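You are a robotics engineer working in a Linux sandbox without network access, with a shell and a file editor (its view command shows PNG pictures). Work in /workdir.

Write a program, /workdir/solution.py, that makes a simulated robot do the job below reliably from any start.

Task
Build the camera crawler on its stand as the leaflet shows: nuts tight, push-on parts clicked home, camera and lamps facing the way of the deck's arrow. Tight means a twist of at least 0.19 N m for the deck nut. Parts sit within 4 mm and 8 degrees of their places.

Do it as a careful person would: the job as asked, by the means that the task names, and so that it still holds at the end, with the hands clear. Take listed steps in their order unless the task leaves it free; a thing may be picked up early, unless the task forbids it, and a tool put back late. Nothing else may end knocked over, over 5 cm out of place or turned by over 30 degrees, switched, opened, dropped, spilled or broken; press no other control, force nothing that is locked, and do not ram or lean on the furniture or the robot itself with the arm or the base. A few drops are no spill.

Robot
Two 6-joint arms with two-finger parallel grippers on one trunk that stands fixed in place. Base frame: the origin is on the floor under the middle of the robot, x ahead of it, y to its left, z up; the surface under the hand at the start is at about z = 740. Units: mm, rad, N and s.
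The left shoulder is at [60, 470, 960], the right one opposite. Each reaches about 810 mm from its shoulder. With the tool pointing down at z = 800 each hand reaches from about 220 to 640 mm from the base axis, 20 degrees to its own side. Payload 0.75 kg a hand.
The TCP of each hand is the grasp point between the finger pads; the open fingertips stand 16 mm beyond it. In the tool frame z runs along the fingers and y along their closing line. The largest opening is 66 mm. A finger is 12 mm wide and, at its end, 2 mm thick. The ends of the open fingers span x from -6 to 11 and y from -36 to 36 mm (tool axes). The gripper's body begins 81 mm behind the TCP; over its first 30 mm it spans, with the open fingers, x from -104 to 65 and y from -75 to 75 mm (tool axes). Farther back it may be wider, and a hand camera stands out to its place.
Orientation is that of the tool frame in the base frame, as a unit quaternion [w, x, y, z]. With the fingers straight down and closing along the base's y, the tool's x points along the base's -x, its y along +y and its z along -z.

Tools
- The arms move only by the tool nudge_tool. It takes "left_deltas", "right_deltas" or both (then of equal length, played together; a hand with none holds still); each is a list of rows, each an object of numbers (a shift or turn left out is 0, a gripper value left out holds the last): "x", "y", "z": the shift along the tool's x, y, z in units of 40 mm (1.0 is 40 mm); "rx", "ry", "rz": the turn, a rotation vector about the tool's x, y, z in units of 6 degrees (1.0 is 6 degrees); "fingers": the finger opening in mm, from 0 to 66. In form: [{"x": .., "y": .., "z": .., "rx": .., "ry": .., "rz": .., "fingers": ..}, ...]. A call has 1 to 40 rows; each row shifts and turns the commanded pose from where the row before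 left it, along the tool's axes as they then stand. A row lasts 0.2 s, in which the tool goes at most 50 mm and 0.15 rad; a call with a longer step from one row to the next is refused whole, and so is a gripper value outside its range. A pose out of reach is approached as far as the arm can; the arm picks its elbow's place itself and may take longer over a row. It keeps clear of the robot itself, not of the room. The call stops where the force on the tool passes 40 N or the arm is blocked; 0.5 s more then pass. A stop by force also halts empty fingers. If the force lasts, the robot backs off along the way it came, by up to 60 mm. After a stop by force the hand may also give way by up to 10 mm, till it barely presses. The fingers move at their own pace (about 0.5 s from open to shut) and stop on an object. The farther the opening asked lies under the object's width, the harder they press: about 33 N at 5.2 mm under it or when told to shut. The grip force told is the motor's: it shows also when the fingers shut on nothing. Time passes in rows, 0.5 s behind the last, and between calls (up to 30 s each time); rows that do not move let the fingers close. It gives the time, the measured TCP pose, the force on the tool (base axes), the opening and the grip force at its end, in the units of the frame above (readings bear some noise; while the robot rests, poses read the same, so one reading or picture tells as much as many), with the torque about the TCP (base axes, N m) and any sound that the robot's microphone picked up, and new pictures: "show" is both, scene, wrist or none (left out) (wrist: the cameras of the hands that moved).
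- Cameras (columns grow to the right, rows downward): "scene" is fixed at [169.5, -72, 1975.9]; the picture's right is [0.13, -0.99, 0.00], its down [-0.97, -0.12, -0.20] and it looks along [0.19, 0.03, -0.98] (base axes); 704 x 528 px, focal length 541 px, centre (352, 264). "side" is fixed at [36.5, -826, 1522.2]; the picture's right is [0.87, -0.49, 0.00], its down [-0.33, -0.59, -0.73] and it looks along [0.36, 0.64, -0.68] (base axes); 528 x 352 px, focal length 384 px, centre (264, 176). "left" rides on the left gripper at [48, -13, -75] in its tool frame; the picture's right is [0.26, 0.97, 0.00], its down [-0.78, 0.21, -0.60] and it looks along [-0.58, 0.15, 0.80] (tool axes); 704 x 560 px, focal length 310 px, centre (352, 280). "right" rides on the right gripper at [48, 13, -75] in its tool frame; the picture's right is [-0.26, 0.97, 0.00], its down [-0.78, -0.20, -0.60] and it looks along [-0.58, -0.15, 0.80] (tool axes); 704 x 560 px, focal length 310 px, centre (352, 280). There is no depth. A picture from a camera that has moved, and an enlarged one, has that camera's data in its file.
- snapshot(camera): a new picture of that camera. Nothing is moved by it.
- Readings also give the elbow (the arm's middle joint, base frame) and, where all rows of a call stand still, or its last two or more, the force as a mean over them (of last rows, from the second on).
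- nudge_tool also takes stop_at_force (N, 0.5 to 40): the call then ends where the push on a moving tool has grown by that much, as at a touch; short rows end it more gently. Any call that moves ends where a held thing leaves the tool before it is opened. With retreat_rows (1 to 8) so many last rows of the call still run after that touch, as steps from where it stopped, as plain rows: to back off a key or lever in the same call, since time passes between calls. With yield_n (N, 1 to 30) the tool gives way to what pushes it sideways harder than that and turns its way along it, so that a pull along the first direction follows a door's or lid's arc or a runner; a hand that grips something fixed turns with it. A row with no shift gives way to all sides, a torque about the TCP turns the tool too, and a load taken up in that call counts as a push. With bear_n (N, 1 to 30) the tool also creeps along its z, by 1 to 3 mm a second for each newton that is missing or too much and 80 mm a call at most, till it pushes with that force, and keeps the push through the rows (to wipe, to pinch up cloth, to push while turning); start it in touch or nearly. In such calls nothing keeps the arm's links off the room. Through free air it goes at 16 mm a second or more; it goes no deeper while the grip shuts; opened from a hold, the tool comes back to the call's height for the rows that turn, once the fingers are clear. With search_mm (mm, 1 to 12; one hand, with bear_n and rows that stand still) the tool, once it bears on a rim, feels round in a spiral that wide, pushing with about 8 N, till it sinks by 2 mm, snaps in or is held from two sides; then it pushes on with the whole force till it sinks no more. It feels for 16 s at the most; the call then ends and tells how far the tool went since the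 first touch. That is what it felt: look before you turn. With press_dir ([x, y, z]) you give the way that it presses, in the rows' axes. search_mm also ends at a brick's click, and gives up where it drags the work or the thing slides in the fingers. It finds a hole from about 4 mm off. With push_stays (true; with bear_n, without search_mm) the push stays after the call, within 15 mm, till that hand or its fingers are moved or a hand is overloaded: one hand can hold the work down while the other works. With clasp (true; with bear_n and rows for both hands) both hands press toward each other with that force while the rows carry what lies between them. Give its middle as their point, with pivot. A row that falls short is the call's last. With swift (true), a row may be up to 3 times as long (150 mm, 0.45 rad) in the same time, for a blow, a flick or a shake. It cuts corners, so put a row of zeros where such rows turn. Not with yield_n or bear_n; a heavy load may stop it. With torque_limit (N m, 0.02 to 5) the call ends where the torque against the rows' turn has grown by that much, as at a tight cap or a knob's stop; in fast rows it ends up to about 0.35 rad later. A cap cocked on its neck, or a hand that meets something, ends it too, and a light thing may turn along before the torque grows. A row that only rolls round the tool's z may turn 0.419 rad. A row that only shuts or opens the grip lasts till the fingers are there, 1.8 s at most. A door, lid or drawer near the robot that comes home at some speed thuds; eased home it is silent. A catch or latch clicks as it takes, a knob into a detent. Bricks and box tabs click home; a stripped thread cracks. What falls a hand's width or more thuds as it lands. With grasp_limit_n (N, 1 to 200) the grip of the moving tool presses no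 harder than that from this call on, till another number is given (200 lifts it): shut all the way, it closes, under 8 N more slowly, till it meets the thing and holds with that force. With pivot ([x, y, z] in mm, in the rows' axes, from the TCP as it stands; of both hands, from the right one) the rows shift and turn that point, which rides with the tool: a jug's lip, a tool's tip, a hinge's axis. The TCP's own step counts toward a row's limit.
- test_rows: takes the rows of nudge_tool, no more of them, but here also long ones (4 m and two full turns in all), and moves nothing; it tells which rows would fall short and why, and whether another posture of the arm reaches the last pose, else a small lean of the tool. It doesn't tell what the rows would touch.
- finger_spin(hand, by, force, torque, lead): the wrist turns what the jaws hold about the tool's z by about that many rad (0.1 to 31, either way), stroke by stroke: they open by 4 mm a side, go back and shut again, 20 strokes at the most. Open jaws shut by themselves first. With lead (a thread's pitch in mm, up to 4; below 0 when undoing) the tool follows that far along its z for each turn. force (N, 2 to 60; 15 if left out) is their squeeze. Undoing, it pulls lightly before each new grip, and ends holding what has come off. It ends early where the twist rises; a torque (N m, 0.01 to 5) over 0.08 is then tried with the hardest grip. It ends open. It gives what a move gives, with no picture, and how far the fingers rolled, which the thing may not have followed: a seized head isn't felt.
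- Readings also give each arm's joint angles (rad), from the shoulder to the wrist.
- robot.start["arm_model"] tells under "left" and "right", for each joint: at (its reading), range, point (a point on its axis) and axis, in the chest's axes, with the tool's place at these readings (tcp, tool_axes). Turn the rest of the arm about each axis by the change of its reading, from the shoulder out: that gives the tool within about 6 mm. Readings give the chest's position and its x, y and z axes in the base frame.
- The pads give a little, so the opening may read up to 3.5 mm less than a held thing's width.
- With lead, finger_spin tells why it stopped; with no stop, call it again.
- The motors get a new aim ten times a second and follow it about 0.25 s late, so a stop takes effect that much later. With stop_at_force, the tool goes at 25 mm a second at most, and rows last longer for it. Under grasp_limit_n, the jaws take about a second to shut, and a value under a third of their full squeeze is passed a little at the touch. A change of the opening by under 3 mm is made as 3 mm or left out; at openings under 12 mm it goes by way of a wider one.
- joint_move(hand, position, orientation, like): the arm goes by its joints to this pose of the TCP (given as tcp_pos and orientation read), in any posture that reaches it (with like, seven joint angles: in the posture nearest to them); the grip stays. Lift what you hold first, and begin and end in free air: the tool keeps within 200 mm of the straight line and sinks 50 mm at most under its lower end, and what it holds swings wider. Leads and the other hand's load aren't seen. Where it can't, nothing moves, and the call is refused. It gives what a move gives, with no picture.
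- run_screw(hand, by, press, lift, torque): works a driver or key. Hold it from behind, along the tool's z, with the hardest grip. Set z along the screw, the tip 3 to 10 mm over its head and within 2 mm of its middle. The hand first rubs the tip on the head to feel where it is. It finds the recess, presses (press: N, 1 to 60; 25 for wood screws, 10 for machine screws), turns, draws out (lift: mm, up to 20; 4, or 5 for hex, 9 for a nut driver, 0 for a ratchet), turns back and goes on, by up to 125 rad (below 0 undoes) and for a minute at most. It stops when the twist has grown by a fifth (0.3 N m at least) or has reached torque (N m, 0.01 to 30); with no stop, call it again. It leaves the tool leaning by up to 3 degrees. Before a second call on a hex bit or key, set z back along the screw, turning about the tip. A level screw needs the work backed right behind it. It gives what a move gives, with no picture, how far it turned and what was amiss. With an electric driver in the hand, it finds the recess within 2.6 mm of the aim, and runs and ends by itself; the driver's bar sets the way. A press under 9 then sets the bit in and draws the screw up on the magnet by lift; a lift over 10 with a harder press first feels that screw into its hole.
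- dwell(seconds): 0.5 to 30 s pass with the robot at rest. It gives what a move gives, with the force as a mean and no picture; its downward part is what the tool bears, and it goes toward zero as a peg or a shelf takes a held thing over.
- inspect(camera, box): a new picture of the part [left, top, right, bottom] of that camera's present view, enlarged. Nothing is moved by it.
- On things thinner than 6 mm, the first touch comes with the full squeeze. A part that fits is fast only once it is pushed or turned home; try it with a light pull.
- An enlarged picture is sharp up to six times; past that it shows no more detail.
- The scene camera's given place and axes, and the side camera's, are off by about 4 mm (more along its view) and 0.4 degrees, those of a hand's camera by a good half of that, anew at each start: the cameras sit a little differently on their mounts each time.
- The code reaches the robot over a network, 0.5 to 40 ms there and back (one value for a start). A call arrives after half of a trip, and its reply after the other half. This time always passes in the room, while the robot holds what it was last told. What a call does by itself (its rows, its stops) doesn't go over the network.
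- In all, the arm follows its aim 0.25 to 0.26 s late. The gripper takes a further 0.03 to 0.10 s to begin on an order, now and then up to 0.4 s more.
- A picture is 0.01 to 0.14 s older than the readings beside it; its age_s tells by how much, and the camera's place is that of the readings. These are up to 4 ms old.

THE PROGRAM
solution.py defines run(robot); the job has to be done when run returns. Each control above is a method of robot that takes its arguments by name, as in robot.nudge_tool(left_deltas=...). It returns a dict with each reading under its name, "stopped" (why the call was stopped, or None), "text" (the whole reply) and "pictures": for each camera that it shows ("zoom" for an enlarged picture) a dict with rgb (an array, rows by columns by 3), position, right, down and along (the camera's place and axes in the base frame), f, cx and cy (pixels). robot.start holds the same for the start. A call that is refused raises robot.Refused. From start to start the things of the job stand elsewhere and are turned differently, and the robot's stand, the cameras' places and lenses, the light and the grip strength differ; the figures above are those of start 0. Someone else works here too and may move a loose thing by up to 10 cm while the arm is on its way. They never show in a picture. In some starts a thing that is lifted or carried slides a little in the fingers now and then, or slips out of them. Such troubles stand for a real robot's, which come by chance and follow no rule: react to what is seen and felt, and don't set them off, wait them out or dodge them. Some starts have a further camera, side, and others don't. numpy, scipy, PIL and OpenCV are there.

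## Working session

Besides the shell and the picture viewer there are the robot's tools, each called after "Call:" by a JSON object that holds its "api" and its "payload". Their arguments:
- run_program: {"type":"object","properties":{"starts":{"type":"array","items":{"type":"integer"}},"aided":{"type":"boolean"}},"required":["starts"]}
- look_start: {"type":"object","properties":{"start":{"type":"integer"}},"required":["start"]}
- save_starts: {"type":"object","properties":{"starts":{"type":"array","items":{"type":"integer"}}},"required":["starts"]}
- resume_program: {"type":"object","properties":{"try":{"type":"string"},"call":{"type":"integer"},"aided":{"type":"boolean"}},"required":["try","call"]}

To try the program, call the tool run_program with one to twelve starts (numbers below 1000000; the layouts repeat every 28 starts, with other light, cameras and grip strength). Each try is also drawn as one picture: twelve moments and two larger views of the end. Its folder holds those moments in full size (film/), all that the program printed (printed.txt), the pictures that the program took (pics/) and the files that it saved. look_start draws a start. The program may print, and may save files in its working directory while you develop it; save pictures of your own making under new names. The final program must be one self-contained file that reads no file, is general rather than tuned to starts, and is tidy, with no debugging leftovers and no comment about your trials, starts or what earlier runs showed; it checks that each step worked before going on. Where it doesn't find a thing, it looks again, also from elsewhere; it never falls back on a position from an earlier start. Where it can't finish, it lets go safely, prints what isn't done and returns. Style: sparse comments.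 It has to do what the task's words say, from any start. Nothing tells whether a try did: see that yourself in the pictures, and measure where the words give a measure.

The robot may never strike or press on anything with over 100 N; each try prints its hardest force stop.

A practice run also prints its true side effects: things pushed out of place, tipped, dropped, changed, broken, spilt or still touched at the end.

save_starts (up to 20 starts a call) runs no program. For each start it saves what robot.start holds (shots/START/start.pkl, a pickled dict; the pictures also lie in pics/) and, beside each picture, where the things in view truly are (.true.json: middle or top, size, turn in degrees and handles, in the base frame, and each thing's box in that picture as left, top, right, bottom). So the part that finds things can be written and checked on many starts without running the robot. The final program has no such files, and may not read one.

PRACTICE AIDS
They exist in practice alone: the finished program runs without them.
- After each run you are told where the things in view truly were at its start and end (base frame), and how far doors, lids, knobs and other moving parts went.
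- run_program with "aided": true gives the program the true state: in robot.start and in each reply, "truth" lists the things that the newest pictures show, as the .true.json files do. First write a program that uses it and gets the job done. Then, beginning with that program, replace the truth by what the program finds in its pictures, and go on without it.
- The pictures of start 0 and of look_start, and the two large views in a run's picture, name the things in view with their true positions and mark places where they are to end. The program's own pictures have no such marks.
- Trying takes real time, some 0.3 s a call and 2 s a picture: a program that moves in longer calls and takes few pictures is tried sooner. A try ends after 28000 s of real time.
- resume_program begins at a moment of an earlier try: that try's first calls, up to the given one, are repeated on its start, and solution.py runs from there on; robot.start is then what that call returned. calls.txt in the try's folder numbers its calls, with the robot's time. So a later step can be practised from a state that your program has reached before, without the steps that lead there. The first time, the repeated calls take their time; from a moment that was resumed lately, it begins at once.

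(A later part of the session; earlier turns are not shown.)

```bash
cd /workdir; ls; ls dev; wc -l dev/p*.py
```

```text
__pycache__
dev
pics
runs
shots
solution.py
start0
tab.py
allplan.sh
base0.py
brief.sh
data.py
dev.py
e1.py
e2.py
e3.py
ed.py
exp0.py
lib.py
mk.sh
mont.py
o10.pkl
o10r.pkl
o9.pkl
obs_scene.pkl
old
old2
old3
p1_geom.py
p2_vision.py
p3_kin.py
p4_parts.py
p5_arm.py
p6_find.py
p7_plan.py
p8_job.py
par.json
pl.sh
pm.py
s2.py
show.py
stats.py
t1.py
t10.py
t11.py
t12.py
t13.py
t14.py
t15.py
t16.py
t17.py
t17.sh
t18.py
t19.py
t2.py
t20.py
t21.py
t22.py
t23.py
t24.py
t25.py
t26.py
t27.py
t28.py
t29.py
t3.py
t30.py
t31.py
t32.py
t33.py
t34.py
t35.py
t4.py
t5.py
t6.py
t7.py
t8.py
t9.py
tune2.py
util.py
x.py
x1.py
   221 dev/p1_geom.py
   291 dev/p2_vision.py
    54 dev/p3_kin.py
   184 dev/p4_parts.py
   269 dev/p5_arm.py
   322 dev/p6_find.py
   484 dev/p7_plan.py
   715 dev/p8_job.py
   142 dev/pm.py
  2682 total
```

```bash
cd /workdir/dev; cat p8.py
```

```text
cat: p8.py: No such file or directory
```

```bash
cd /workdir/dev; cat p8_job.py | head -400
```

```text
# ---------------------------------------------------------------- the job

TIGHT = 0.27
PATIENCE = 8
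CUBE = np.array(list(itertools.product(BOTH, repeat=3)), float)


def parked(side):
    p = np.array([70, 210.0 * SIDES[side], 1050])
    out = p - shoulder(side)
    return frame(p, rot(EZ * np.arctan2(out[1], out[0])) @ rot(EY * np.pi))


def viewpoints(arm, terrain, point, distances):
    """Tool poses with the point in good view of the hand's camera, and their costs."""
    out = point - shoulder(arm.side)
    poses = np.array([frame(point, rot(EZ * np.arctan2(out[1], out[0]))) @ turn(EY, 180 - tilt) @ turn(EX, lean) @ S
                      @ shift(0.24 * d - 48, 0, 75 - 0.97 * d)
                      for tilt in range(-15, 76, 15) for lean in (-20, 0, 20) for S in spins(45) for d in distances])
    room = terrain.room(spread_out(poses, np.vstack([finger_points(WIDEST)[::4], BODY])), 18)
    costs = np.where(room > 25, strain(arm, poses), np.inf)
    return poses[np.isfinite(costs)], costs[np.isfinite(costs)]


def pinched(hand, T, mm, degrees):
    """Information on a held thing's pose T, known so well about the pads in the hand's axes."""
    A = np.kron(np.eye(2), hand[:3, :3].T) @ np.block([[np.eye(3), -skew(apply(hand, PAD) - T[:3, 3])], [np.zeros((3, 3)), np.eye(3)]])
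    return A.T @ spread(mm, degrees) @ A


class Eyes(Bench):
    """Keeps the bench's picture of the table up to date."""

    def __init__(self, robot):
        super().__init__([Arm(robot, side) for side in SIDES])
        self.robot, self.scene_error, self.ghosts = robot, np.eye(4), []

    def park(self, arm):
        if arm.miss(parked(arm.side)) > 40:
            arm.follow(clear_path(arm, Terrain(self.things(arm.load)), parked(arm.side), arm.opening))

    def travel(self, arm, T, opening=None):
        for other in self.arms:
            if other is not arm:
                self.park(other)
        arm.follow(clear_path(arm, Terrain(self.things(arm.load)), T, opening or 0), opening=opening)

    def enlarged(self, camera, whole, zoom):
        """The camera's view of the table, put together from enlarged pictures."""
        uv = whole.pixels(np.array([(x, y, TABLE) for x, y in grid(range(240, 801, 20), range(-620, 861, 20))]))
        uv, size, tiles = uv[((uv > 0) & (uv < whole.size)).all(1)], whole.size / zoom, []
        lo, hi = uv.min(0), np.maximum(uv.max(0), uv.min(0) + size)
        for corner in grid(*(np.linspace(a, b - s, int(np.ceil((b - a) / s))) for a, b, s in zip(lo, hi, size))):
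            corner = np.minimum(corner, whole.size - size)
            if ((uv > corner) & (uv < corner + size)).all(1).sum() > 10:
                box = [float(x) for x in np.r_[corner, corner + size]]
                tiles.append(View.of(self.robot.inspect(camera=camera, box=box)["pictures"]["zoom"]))
        view = mosaic(whole, tiles)
        view.hidden = whole.hidden
        return view

    def overview(self):
        for arm in self.arms:
            self.park(arm)
        picture = self.robot.snapshot(camera="scene")["pictures"]["scene"]
        view = self.enlarged("scene", View.of(picture, white_balance(View.of(picture))), 3)
        view.T = view.T @ self.scene_error
        return view

    def close_views(self):
        """Views from the hands, down on the places where things were last missed and then on the rest of the table."""
        for point in self.ghosts[:-3:-1] + [np.array([x, y, TABLE]) for y in (-150, 150, -450, 450, 700) for x in (380, 600)]:
            choices = []
            for arm in self.arms:
                poses, costs = viewpoints(arm, Terrain(self.things()), point, (260, 320))
                costs = costs - 12 * unit((poses @ arm.mount)[:, :3, 3] - point)[:, 2] + 5 * (poses @ arm.mount)[:, 2, 2]
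                choices += [(cost, arm, pose) for cost, pose in zip(costs, poses)]
            if choices:
                _, arm, pose = min(choices, key=lambda c: c[0])
                self.travel(arm, pose, WIDEST)
                yield self.enlarged(arm.side, arm.picture(), 2)

    def around(self, view, thing):
        near = [t for t in self.things(thing) if t.kind not in FIXTURES
                and norm(t.middle - thing.middle) < t.shape.reach + thing.shape.reach + 80]
        return [(t.shape, t.T) for t in near] + view.hidden

    def stays(self, view, thing):
        found = seek(view, thing.shape, thing.T, spread(3, 2), self.around(view, thing), 4)
        trace("fit", "stays", view, thing, found)  #D
        return found.score > (0.5 if thing.kind is NUT else 0.35) and norm(gap(found.T, thing.T) * (1, 1, 1, 40, 40, 40)) < 6

    def search(self, view, ghosts=()):
        """Look in the view for all that is missing."""
        finder = Finder(view, self.things(), ghosts)
        for again in (False, True):
            for kind in KINDS:
                for thing in finder.find(kind, self.missing(kind)) if self.missing(kind) > 0 else ():
                    thing.vote(view)
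                    self.loose.append(thing)
            if again or not self.seats:
                break
            finder.reopen()
        trace("survey", view, self)  #D
        return finder

    def follow_crawler(self, view):
        """Find the crawler again, if it was moved."""
        base = [s for s in self.seats if s.filled and s.kind in (CHASSIS, DECK)][-1]
        if not self.stays(view, base):
            riders = [t for t in self.things(base) if t.on_stand is not None]

            def tried(T, turns):
                others = [(t.shape, T @ inv(base.T) @ t.T) for t in riders]
                return seek(view.shrunk(2), base.shape, T, spread((30, 30, 0.3), (0.2, 0.2, 15)), others, 22, turns)

            rough = max((tried(shift(x, y) @ base.T, (0, -10, 10)) for x, y in grid(*[range(-90, 91, 30)] * 2)), key=lambda f: f.score)
            found = tried(rough.T, (0,))
            trace("fit", "crawler", view, base, found)  #D
            if found.score > 0.35 and found.score > 1.2 * tried(base.T, (0,)).score:
                self.move_crawler(found.T @ inv(base.on_stand))

    def survey(self):
        """Find with the scene camera whatever is not where it was; gives its view."""
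        view, building = self.overview(), any(s.filled for s in self.seats)
        if building:
            self.follow_crawler(view)
        self.loose = [t for t in self.loose if t.kind in FIXTURES or t.kind is STAND and building or self.stays(view, t)]
        if self.missing(STAND):
            self.station, self.seats, self.tow = None, [], None
        finder = self.search(view, self.ghosts[-4:])
        if self.ground is None:
            self.ground = finder.ground()
        return view

    def look_about(self, kinds):
        """Look from the hands for things of these kinds, as long as any are missing."""
        views = self.close_views()
        while any(map(self.missing, kinds)) and (view := next(views, None)):
            self.search(view)

    def calibrate(self, scene):
        """Look at the large things from many sides and work out how the arms and cameras truly stand."""
        big = [t for t in self.loose if t.kind in (STAND, RACK, BOARD, CHASSIS, DECK)]
        flat = [t for t in big if t.kind in (STAND, RACK, BOARD)]
        prior, eye = spread(25, 6), scene.T

        def sight(arm, view, thing, mm):
            view.T = arm.camera(view.joints) if arm else eye
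            view.hidden = [(finger_shape(WIDEST), view.T @ inv(arm.mount))] if arm else []
            small = view.shrunk(thing.shape.reach / 200 / view.grain(thing.middle))
            found = seek(small, thing.shape, thing.T, prior, self.around(view, thing), mm, *[(-5, 0, 5), (-15, 0, 15)] * (mm > 20))
            trace("fit", "calib", view, thing, found)  #D
            return [sighting(arm, view, thing, found, prior)] if found.score > 0.3 and found.count > 60 else []

        overhead, sightings, shots = [s for t in big for s in sight(None, scene, t, 4)], [], []
        for arm in self.arms:
            own = sorted((t for t in big if t.kind is not STAND), key=lambda t: -SIDES[arm.side] * t.middle[1])
            own = [t for t in own if t.kind is not BOARD and (t.kind is RACK) == (arm.side == "right")] or own[:1]
            taken, views = [], []
            for target in [self.stand, own[0], own[-1], self.stand, own[0], own[-1], self.stand]:
                for distances in ((220, 280), (340, 400), (480, 560)):
                    poses, costs = viewpoints(arm, Terrain(self.things()), target.middle, np.add(distances, target.shape.reach - 100))
                    if len(poses) > 12:
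                        break
                if len(poses):
                    q = inverse(arm.side, poses) * (1, 1, 1, 1, 1, 0.5)
                    i = np.argmax(np.min([np.linalg.norm(q - p, axis=1) for p in taken] or [0 * costs], 0) - 0.5 * costs)
                    taken.append(q[i])
                    self.travel(arm, poses[i], WIDEST)
                    views.append(arm.picture())
            gains = [g for g in map(white_balance, views) if (g != 1).any()]
            arm.gains = np.median(gains, axis=0) if gains else arm.gains
            views = [view.tinted(arm.gains) for view in views]
            arm.find_fingers(views)
            for n, view in enumerate(views):
                seen = [t for t in big if view.shows(t.middle, 40) and view.grain(t.middle) < 2]
                shots += [(arm, view, t) for t in seen]
                sightings += [s for t in seen for s in sight(arm, view, t, 40 if n < 3 else 15)]
                if n in (2, len(views) - 1):
                    calibrate(self.arms, overhead + sightings, flat)
        sightings = [s for shot in shots for s in sight(*shot, 5)]
        for arm in self.arms:
            if sum(s.arm is arm for s in sightings) < 4:
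                raise Trouble(f"the {arm.side} hand's camera could not be calibrated")
        self.scene_error = calibrate(self.arms, overhead + sightings, flat)
        for thing in self.loose:
            if thing not in big:
                T = eye @ self.scene_error @ inv(eye) @ thing.T
                thing.T = next(S for S in (settled(thing.kind, T, self.terrain_of_fixtures(), eye[:3, 3]), T) if S is not None)

    def picture(self, arm, thing, mm):
        if arm.load:
            arm.load.T = arm.pose @ arm.hold
        return arm.picture((apply(thing.T, thing.shape.corners.reshape(-1, 1, 3)) + CUBE * mm).reshape(-1, 3))

    def look(self, arm, thing, mm=12):
        """Measure a loose thing with the hand's camera; tells whether it is there."""
        view = self.picture(arm, thing, mm + 4)
        others = self.around(view, thing)
        found = seek(view, thing.shape, thing.T, spread((mm, mm, 5), 8), others, mm, (0, -12, 12) if mm > 8 else (0,))
        T = settled(thing.kind, found.T, self.terrain_of_fixtures(), view.T[:3, 3])
        if T is not None:
            level = fit([view], thing.shape, T, spread((3, 3, 0.4), (0.5, 0.5, 5)), others, (6, 3))
            found = level if level.score > 0.85 * found.score else found
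        trace("fit", "look", view, thing, found)  #D
        if found.score < 0.3 or found.count < 15:
            return False
        thing.T = found.T
        thing.vote(view, others)
        return True

    def make_sure(self, arm, thing):
        """Look from other sides until it is plain where the thing's label or lens is."""
        for _ in range(2):
            if thing.sure:
                break
            poses, costs = viewpoints(arm, Terrain(self.things()), thing.middle, (170, 230, 300))
            if not len(poses):
                break
            sights = unit((poses @ arm.mount)[:, :3, 3] - thing.middle)
            rivals = np.array(lookalikes(thing.kind, thing.T))[np.argsort(-thing.votes)[:2]]
            facing = np.minimum(sights @ (rivals[:, :3, :3] @ MARKS[thing.kind].normal).T, 0.55).max(1)
            if facing.max() < 0.2:
                break
            self.travel(arm, poses[np.argmax(facing - 0.03 * costs)], WIDEST)
            self.look(arm, thing, 6)

    def look_in_hand(self, arm, mm, pivots=(0,)):
        """Measure how the thing sits in the fingers; if it looks amiss, search farther."""
        thing = arm.load
        view = self.picture(arm, thing, mm + 2 + max(pivots) * DEG * thing.shape.reach)
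        T, others = view.hand @ arm.hold, self.around(view, thing)
        round_grip = thing.kind in (NUT, ANTENNA, BAR)
        prior = pinched(view.hand, T, (mm, 0.4, mm), (2 * mm, 2 * mm, 2 * mm) if round_grip else (1.2, 2 * mm, 1.2))
        fits = [seek(view, thing.shape, view.hand @ frame(PAD) @ turn(EY, a) @ frame(-PAD) @ arm.hold, prior, others, mm) for a in pivots]
        found = max(zip(fits, pivots), key=lambda f: f[0].score * (1 - 0.003 * abs(f[1])))[0]
        trace("fit", "held", view, thing, found, gap(arm.hold, inv(view.hand) @ found.T))  #D
        if found.score < 0.7 * arm.plainness and mm < 9:
            return self.look_in_hand(arm, 9, (0, -10, 10, -22, 22))
        if found.score > 0.25:
            thing.T, arm.plainness = found.T, found.score
            thing.vote(view, others)
            arm.hold = inv(view.hand) @ thing.T

    def look_at_crawler(self, arm, base, mm):
        view = self.picture(arm, base, mm)
        view = view.shrunk(0.25 / view.grain(base.middle))
        others = self.around(view, self.stand if base is self.station else base)
        on_stand = np.eye(4) if base.on_stand is None else base.on_stand
        level = frame((*base.T[:2, 3], TABLE + on_stand[2, 3])) @ turn(EZ, heading(base.T))
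        found = seek(view, base.shape, level, spread((mm, mm, 0.4), (0.2, 0.2, mm / 2)), others, mm)
        trace("fit", "base", view, base, found, gap(level, found.T))  #D
        if found.score > 0.3 and found.count > 25:
            self.move_crawler(found.T @ inv(on_stand))
        return found.score > 0.3 and found.count > 25

    def vantage(self, thing, taken=()):
        """The arm and pose with the best slanting view of the thing, away from the lines of sight that were taken."""
        terrain, choices = Terrain(self.things()), []
        for arm in self.arms:
            poses, costs = viewpoints(arm, terrain, thing.middle, np.add((110, 160, 260), thing.shape.reach))
            eyes = poses @ arm.mount
            sights = unit(eyes[:, :3, 3] - thing.middle)
            costs = 0.5 * costs + 12 * (sights[:, 2] - 0.75) ** 2 + np.linalg.norm(eyes[:, :3, 3] - thing.middle, axis=1) / 100
            costs += np.linalg.norm(poses[:, :3, 3] - arm.pose[:3, 3], axis=1) / 200 + sum(4 * (sights @ s > 0.85) for s in taken)
            for _ in range(min(6, len(costs))):
                i = costs.argmin()
                view = View(arm.lens.rgb, arm.lens.f, *arm.lens.centre, eyes[i])
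                shown = outline(view, thing.shape, thing.T, self.around(view, thing)).weight.sum()
                choices.append((costs[i] - 3 * np.log(shown + 1), arm, poses[i], sights[i]))
                costs += 3 * (sights @ sights[i] > 0.93)
        if not choices:
            raise Trouble(f"there is no view of the {thing.kind.name}")
        return min(choices, key=lambda c: c[0])[1:]

    def look_at_seat(self, seat):
        """The pose of the part that should be on this seat; None if it isn't there."""
        sights, best = [], Fit(None, 0.25, 0, None)
        while len(sights) < 3 and best.score < 0.45:
            arm, pose, sight = self.vantage(seat, sights)
            sights.append(sight)
            self.travel(arm, pose, WIDEST)
            self.look_at_crawler(arm, seat.base, 4)
            view = self.picture(arm, seat, seat.depth)
            others, fits = self.around(view, seat), []
            for height in np.linspace(0, seat.depth, 4):
                tilts = [turn(axis, a) for axis in (EX, EY) for a in (-12, 12) if 0 < height < seat.depth]
                for S in [np.eye(4)] + tilts:
                    T = seat.T @ shift(z=height)
                    fits.append(seek(view, seat.shape, T @ S, spread((1.2, 1.2, 4), (5, 5, 2) if height else 2), others, 3))
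                if fits[0].score > 0.6:
                    break
            found = max(fits, key=lambda f: f.score * (1.1 if f is fits[0] else 1) * (f.count > 15))
            trace("fit", "seated", view, seat, found, gap(seat.T, found.T))  #D
            best = max(best, found._replace(T=inv(seat.T) @ found.T), key=lambda f: f.score)
        return best.T


class Job(Eyes):
    calibrated = laid_out = False
    target = last_hold = None

    def over(self, arm, tool, least, opening=WIDEST):
        """A pose well above the tool pose, with a good view of what is there."""
        tool = tool @ shift(z=-20)
        points = apply(tool, np.vstack([finger_points(opening), BODY]))
        return raised(arm, tool, max(least, 12 - Terrain(self.things(arm.load)).room(points, 6)))

    def approach(self, thing, plan):
        """Bring a hand over the thing and measure it, till the plan holds; gives the route and the tool's pose for the grip."""
        for attempt in range(5):
            route = plan()
            if route is None:
                break
            arm, before = route.pick.arm, thing.T
            self.travel(arm, self.over(arm, route.pick.tool, 25 + thing.shape.reach / 2), WIDEST)
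            if not self.look(arm, thing):
                self.loose.remove(thing)
                self.ghosts.append(thing.middle)
                raise Trouble(f"the {thing.kind.name} is not where it was")
            step = thing.T @ inv(before)
            if not thing.sure and not attempt:
                self.make_sure(arm, thing)
            elif norm(gap(before, thing.T) * (1, 1, 1, 50, 50, 50)) < 5:
                part, tool = step @ route.pick.part, step @ route.pick.tool
                cost, opening = access(Terrain(self.things(thing)), thing.kind, route.pick.grip, part, tool)
                if np.isfinite(cost + strain(arm, tool)):
                    return route, route.pick._replace(part=part, tool=tool), opening
        raise Trouble(f"the {thing.kind.name} can't be got at")

    def pinch(self, arm, tool, opening, width):
        up = way_up(tool)
        height = (arm.pose[:3, 3] - tool[:3, 3]) @ up
        arm.line(raised(arm, frame(30 * up) @ tool, max(height - 30, 0)), opening=opening)
        arm.reach(frame(30 * up) @ tool, 1.0, 3)
        for height in (18, 8, 0):
            for _ in range(2):
                arm.line(frame(height * up) @ tool)
                if (arm.pose[:3, 3] - tool[:3, 3]) @ up < height + 3.5:
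                    break
            else:
                raise Trouble("the fingers met something")
        arm.reach(tool, 1.0, 1)
        arm.grip(0)
        trace("pinch", arm.width, width, gap(tool, arm.pose))  #D
        if not width - 4.5 < arm.width < width + 3:
            raise Trouble("the grip missed")

    def take(self, thing, plan):
        route, pick, opening = self.approach(thing, plan)
        arm, kind = pick.arm, thing.kind
        self.last_hold = kind, pick.hold
        self.pinch(arm, pick.tool, opening, kind.widths[pick.grip])
        arm.load, arm.pick, arm.hold, arm.plainness = thing, pick, inv(kind.grips[pick.grip]), 0.45
        arm.line(frame(30 * way_up(pick.tool)) @ pick.tool)
        arm.line(raised(arm, arm.pose, 25))
        self.check_hold(arm, 4)
        return route

    def check_hold(self, arm, mm):
        if not arm.holding:
            raise Trouble(f"the {arm.load.kind.name} slipped out")
        self.look_in_hand(arm, mm)
        if norm(rotvec(arm.hold @ arm.load.kind.grips[arm.pick.grip])) > 1.2:
            raise Trouble(f"the {arm.load.kind.name} is held the wrong way round")

    def let_go(self, arm):
        thing, tool = arm.load, arm.pose
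        thing.T = tool @ arm.hold
        opening = access(Terrain(self.things(thing)), thing.kind, arm.pick.grip, thing.T, tool, True)[1]
        arm.grip(opening)
        arm.load = None
        self.withdraw(arm)

    def withdraw(self, arm):
        tool = arm.pose
        for height in (6, 30):
            arm.line(frame(height * way_up(tool)) @ tool)
        arm.line(raised(arm, arm.pose, 20))
        arm.anchor()

    def lay(self, arm, T):
        thing = arm.load
        self.travel(arm, raised(arm, T @ inv(arm.hold), 30))
        if not arm.holding:
            raise Trouble(f"the {thing.kind.name} slipped out")
        self.look_in_hand(arm, 3)

        def goal(height):
            return shift(z=height) @ T @ inv(arm.hold)

        arm.reach(goal(8), 1.5, 2)
        arm.line(goal(-0.5), free=False)
        self.let_go(arm)
        thing.T = T

    def drag(self):
```

```bash
cd /workdir/dev; cat p8_job.py | tail -n +401
```

```text
        """Tow the stand to its station by one of its tabs."""
        stand, tab = self.stand, self.tow[0]
        before = stand.T
        leg = best_tow(self.arms, Terrain(self.things(stand)), self.stand_way(), tab)
        if leg is None:
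            raise Trouble("the stand can't be got at")
        arm, grip, path = leg
        self.travel(arm, self.over(arm, path[0], 60), WIDEST)
        if not self.look(arm, stand):
            raise Trouble("the stand is not where it was")
        hold, width = inv(before) @ path[0], STAND.widths[grip]
        self.pinch(arm, stand.T @ hold, width + 22, width)
        bias = arm.bias
        try:
            for _ in range(2 * len(path) + 4):
                way = towing_way(stand.T, tab, apply(path[-1], PAD)[:2])
                if norm(way[-1, :3, 3] - way[0, :3, 3]) < 5:
                    break
                arm.line(way[1] @ hold if len(way) < 3 else way[2] @ hold)
                stand.T = towed(stand.T, tab, apply(arm.pose, PAD)[None, :2])[0]
                trace("drag", gap(stand.T @ hold, arm.pose), arm.force, arm.width)  #D
                if arm.width < width - 4.5 or not self.look_at_stand(arm, tab):
                    raise Trouble("the stand's tab slipped out")
        finally:
            arm.bias = bias
            arm.line(arm.pose, free=False)
            arm.grip(width + 22)
            arm.line(frame(25 * way_up(arm.pose)) @ arm.pose)
        self.travel(arm, self.over(arm, stand.T @ hold, 60), WIDEST)
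        if not self.look(arm, stand):
            raise Trouble("the stand was lost from view")
        if norm(apply(stand.T, tab)[:2] - self.tow[1]) < 15:
            self.tow = None
            self.plan_for(STAND.twin_near(stand.T, self.station.T))

    def look_at_stand(self, arm, tab):
        stand, view = self.stand, arm.picture()
        pin = apply(stand.T, tab)
        found = max((fit([view.shrunk(2)], STAND.shape, stand.T, spread((6, 6, 0.5), (0.3, 0.3, 8)), self.around(view, stand),
                         start=frame(pin) @ turn(EZ, a) @ frame(-pin) @ stand.T) for a in (0, -4, 4, -8, 8)), key=lambda f: f.score)
        trace("fit", "tow", view, stand, found)  #D
        if found.score > 0.25:
            stand.T = found.T
        return found.score > 0.25

    def set_up(self):
        view = self.survey()
        if self.missing(STAND) or self.missing(RACK) + self.missing(BOARD) > 1:
            raise Trouble("the stand and the kit can't be found")
        self.calibrate(view)
        self.calibrated = True

    def put_aside(self, part, seats, away_from=None):
        """Lay the part ready for one of the seats; tells whether there was a way."""
        for _ in range(7):
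            if self.way_aside(part, seats, away_from) is None:
                break
            route = self.take(part, lambda: self.way_aside(part, seats, away_from))
            self.lay(route.pick.arm, route.put.part)
            trace("checkpoint", self)  #D
            if route.relays == 1:
                return True
        return False

    def unblock(self, part):
        return any([self.put_aside(t, self.empty_seats(t.kind), part) for t in self.blockers(part)])

    def lay_out(self):
        """Lay the misplaced parts ready; one that can't be got at may come free when the others are moved."""
        waiting = [(part, seat) for part, seat in self.misplaced() if not self.put_aside(part, [seat])]
        for part, seat in waiting:
            if not self.tow or self.in_the_way(part, 0):
                self.unblock(part)
            self.put_aside(part, [seat])

    def place_stand(self):
        if self.station is None:
            self.look_about(KINDS[3:])
            T, self.tow = best_station(self)
            self.plan_for(T)
            self.laid_out = False
        elif not self.laid_out:
            self.lay_out()
            self.laid_out = True
        else:
            self.drag()
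            self.laid_out = bool(self.tow)

    def insert(self, arm, seat, twin):
        """Put the held part on its seat, as far as it goes in the fingers, and let go."""
        def goal(height, aside=(0, 0)):
            return seat.T @ shift(*aside, height) @ twin @ inv(arm.hold)

        def place():
            return (inv(seat.T) @ arm.pose @ arm.hold)[:3, 3] - twin[:3, 3]

        def tell(what):  #D
            trace("say", what, seat.kind.name, mmdeg(gap(seat.T @ twin, arm.pose @ arm.hold)), "F", arm.force, "w", arm.width, f"t {R.clock:.0f}")  #D

        floor = min(HELD_ABOVE.get(seat.kind, 0), seat.depth - 5.5)
        arm.snapped, self.target = False, seat
        self.travel(arm, self.over(arm, goal(seat.depth + 10), 25, round(arm.width)))
        self.check_hold(arm, 4)
        self.look_at_crawler(arm, seat.base, 6)
        arm.line(raised(arm, goal(seat.depth + 10), 25))
        for aside in ((0, 0), (0, 0), (2, 0), (-2, 0), (0, 2), (0, -2)):
            arm.reach(goal(seat.depth + 8), 1.0, 2)
            self.check_hold(arm, 2)
            self.look_at_crawler(arm, seat.base, 2)
            trace("relative", arm.load, seat)  #D
            arm.reach(goal(seat.depth + 3.5, aside), 0.5, 4, (arm.hold @ inv(twin))[:3, 3])
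            trace("hover", self, seat, twin)  #D
            tell("hover")  #D
            while place()[2] > floor + 2:
                wanted = max(min(place()[2] - 5, seat.depth - 4), floor - 1)
                arm.line(goal(wanted, aside), free=False)
                tell(f"down {wanted:.0f}")  #D
                if place()[2] > max(wanted + 2.5, floor + 2):
                    arm.feel(8 if seat.kind in (BUMPER, BAR) else 12, 4)
                    tell("felt")  #D
                    break
            self.look_in_hand(arm, 3, (0, -7, 7, -15, 15))
            tell("seen")  #D
            if arm.snapped or place()[2] < max(floor + 2.5, seat.depth - 5) and norm(place()[:2]) < 4.5:
                break
            arm.line(shift(z=seat.depth + 8 - place()[2]) @ arm.pose)
        else:
            raise Trouble(f"the {seat.kind.name} does not go on")
        if seat.push_on and not arm.snapped:
            tip = arm.hold[:3, 3]
            arm.press(25, tip, apply(goal(-5), tip)[2])
        part = arm.load
        self.let_go(arm)
        self.loose.remove(part)
        seat.filled, seat.fast, self.target = True, arm.snapped, None

    def handiest(self, tools, opening):
        """The arm and the one of these tool poses that suit each other best."""
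        terrain, options = Terrain(self.things()), []
        for arm in self.arms:
            costs = strain(arm, tools, 30) + (arm.miss(parked(arm.side)) < 40)
            options += [(cost + crowding(terrain, tool, opening), arm, tool) for cost, tool in zip(costs, tools) if np.isfinite(cost)]
        cost, arm, tool = min(options, key=lambda o: o[0], default=(np.inf, None, None))
        if not np.isfinite(cost):
            raise Trouble("neither hand can get there")
        return arm, tool

    def pat(self, seat, off):
        """Press the part down with the fingertips; off is its pose over the seat."""
        opening, poses = PRESSES[seat.kind]
        top = apply(poses[0], TIP)
        lift = max(apply(seat.T @ off, seat.shape.skin)[:, 2].max() - apply(seat.T, seat.shape.skin)[:, 2].max(), 0) + 8
        arm, tool = self.handiest(shift(z=lift) @ (seat.T @ seat.kind.twins[:24 if seat.kind in (NUT, ANTENNA) else 1, None] @ poses).reshape(-1, 4, 4), opening)
        self.travel(arm, raised(arm, tool, 25), opening)
        arm.reach(tool, 1.0, 3, TIP)
        arm.snapped = False
        arm.press(25 if seat.push_on else 5 if seat.kind is BUMPER else 9, TIP, apply(seat.T, top)[2] - 5)
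        self.withdraw(arm)
        seat.fast = seat.fast or arm.snapped

    def tighten(self, seat):
        """Screw the nut down stroke by stroke, till its twist has grown enough."""
        tools = shift(z=6) @ seat.T @ np.array(spins(90)) @ shift(z=18 + PAD[2]) @ turn(EY, 180)
        arm, tool = self.handiest(shift(z=25) @ tools, 34)
        centre, drags = tool[:3, 3] - 25 * EZ, []
        self.travel(arm, tool, 34)
        try:
            for stroke in range(12):
                start = arm.solve(frame(centre - min(0.86 * stroke, 6) * EZ, tool[:3, :3]))
                start[5] = -2.75
                arm.follow([np.r_[arm.q[:5], start[5]]])
                arm.reach(forward(arm.side, start), 0.7, 3, PAD * EZ)
                arm.grip(0)
                if not 20 < arm.width < 27:
                    raise Trouble("the nut is not between the fingers")
                places, near = [arm.pose[:3, 3]], False
                while arm.q[5] < 2.65:
                    twist = arm.roll(0.05 if near else min(1.38, 2.75 - arm.q[5]), torque_limit=0.4 if near else 0.12)
                    rise = twist - np.median(drags or [min(twist, 0.15)])
                    trace("say", "roll", arm.q[5], twist, rise, arm.width, gap(forward(arm.side, start), arm.pose)[:3], arm.reply["stopped"] is not None)  #D
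                    if rise > TIGHT:
                        seat.fast = True
                        return
                    near = rise > 0.08 or bool(arm.reply["stopped"])
                    if not near:
                        drags.append(twist)
                        places.append(arm.pose[:3, 3])
                if len(places) == 5:
                    centre[:2] = np.mean(places, 0)[:2]
                arm.follow([arm.q], free=False)
                arm.grip(34)
        finally:
            arm.follow([arm.q], free=False)
            arm.grip(34)
            self.withdraw(arm)

    def finish(self, seat):
        """See that the part on this seat is home and fast; else it is loose again."""
        off = None
        for attempt in range(4):
            if not seat.fast:
                off = self.look_at_seat(seat)
            trace("truth", seat)  #D
            home = off is not None and off[2, 3] < 2.5 and angle(off[:3, 2], EZ) < 4.5 and norm(off[:2, 3]) < 3.5
            if seat.fast or home and not seat.push_on and seat.kind is not NUT:
                seat.done = True
                return
            if off is None or attempt == 3:
                break
            if seat.kind is NUT and off[2, 3] < 9:
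                self.tighten(seat)
            else:
                self.pat(seat, off)
            trace("checkpoint", self)  #D
        seat.filled = False
        if off is None:
            self.ghosts.append(seat.middle + 100 * EZ)
        else:
            self.loose.append(Thing(seat.kind, seat.T @ off))
        raise Trouble(f"the {seat.kind.name} is not home")

    def fit_next(self, kind):
        self.look_about([kind])
        pairs = self.pairs(kind, self.things())
        if not pairs:
            raise Trouble(f"a {kind.name} can't be found")
        part, seat, route = pairs[0]
        if cost_of(route) > RELAY and self.unblock(part):
            return
        route = self.take(part, lambda: self.routes([part], [seat], self.things())[0][0])
        if route.relays:
            self.lay(route.pick.arm, route.put.part)
        else:
            self.insert(route.pick.arm, seat, inv(seat.entry) @ route.put.part)

    def advance(self):
        """Do the next thing that is due."""
        if not self.calibrated:
            return self.set_up()
        if self.station is None or self.tow or not self.laid_out:
            return self.place_stand()
        seat = next(s for s in self.seats if not s.done)
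        waiting = [s for s in self.seats if s.filled and not s.done]
        strays = [t for t in self.parts if t.kind is not seat.kind and self.in_the_way(t, 0)]
        if waiting:
            self.finish(waiting[0])
        elif not strays or not self.put_aside(strays[0], self.empty_seats(strays[0].kind)):
            self.fit_next(seat.kind)

    def place_for(self, arm):
        """Where the held thing can be laid down as it is held; best where it came from."""
        thing, terrain = arm.load, Terrain(self.things(arm.load))
        places = free_places(self.arms, thing.kind, Terrain(self.things(thing) + self.seats), self.ground)
        back = [] if self.in_the_way(Thing(thing.kind, arm.pick.part), 0) else lookalikes(thing.kind, arm.pick.part)
        parts = np.concatenate([np.reshape(back, (-1, 4, 4)), (np.reshape(places, (-1, 1, 4, 4)) @ thing.kind.twins).reshape(-1, 4, 4)])
        tools = parts @ inv(arm.hold)
        costs = strain(arm, tools, 30) + 3 * (np.arange(len(parts)) >= len(back))
        for i in np.argsort(costs)[:np.isfinite(costs).sum()]:
            if crowding(terrain, tools[i], arm.width + 8) < 4:
                return parts[i]
        T = arm.pick.tool @ arm.hold
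        return shift(z=-terrain.room(apply(T, thing.shape.skin))) @ T

    def empty_hands(self):
        """Put down what is held and get the hands clear."""
        for arm in self.arms:
            if arm.load and not arm.holding:
                self.loose.remove(arm.load)
                arm.load.T, thing, arm.load = arm.pose @ arm.hold, arm.load, None
                if self.target and norm((thing.middle - self.target.middle)[:2]) < 20:
                    self.target.filled = True
            if arm.load:
                arm.line(raised(arm, arm.pose, 30))
                self.look_in_hand(arm, 6)
                self.lay(arm, self.place_for(arm))
            elif arm.miss(parked(arm.side)) > 40:
                arm.grip(min(arm.width + 8, WIDEST))
                self.withdraw(arm)
        self.target = None

    def doubt(self):
        """Have the parts that merely lie on their seats, and aren't covered, looked at again."""
        covered = any(s.filled and s.kind is DECK for s in self.seats)
        for seat in self.seats:
            if seat.kind in (BUMPER, BAR) or seat.kind in (WHEEL, BATTERY) and not covered:
                seat.done = False

    def build(self):
        failures, most, troubled, checked = 0, 0, False, False
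        for _ in range(160):
            done = sum(s.done for s in self.seats)
            if done > most:
                failures, most = 0, done
            if self.seats and done == len(self.seats):
                if checked:
                    return
                checked = True
                self.doubt()
            try:
                if troubled:
                    self.empty_hands()
                    self.survey()
                troubled = False
                self.advance()
                trace("checkpoint", self)  #D
            except (Trouble, self.robot.Refused) as trouble:
                trace("trouble", trouble)  #D
                failures, troubled = failures + 1, True
                if failures > PATIENCE:
                    raise
                if self.last_hold:
                    self.shunned[self.last_hold[0]][self.last_hold[1]] += 2
                if failures % 4 == 3:
                    self.doubt()
        raise Trouble("it takes too many steps")
```

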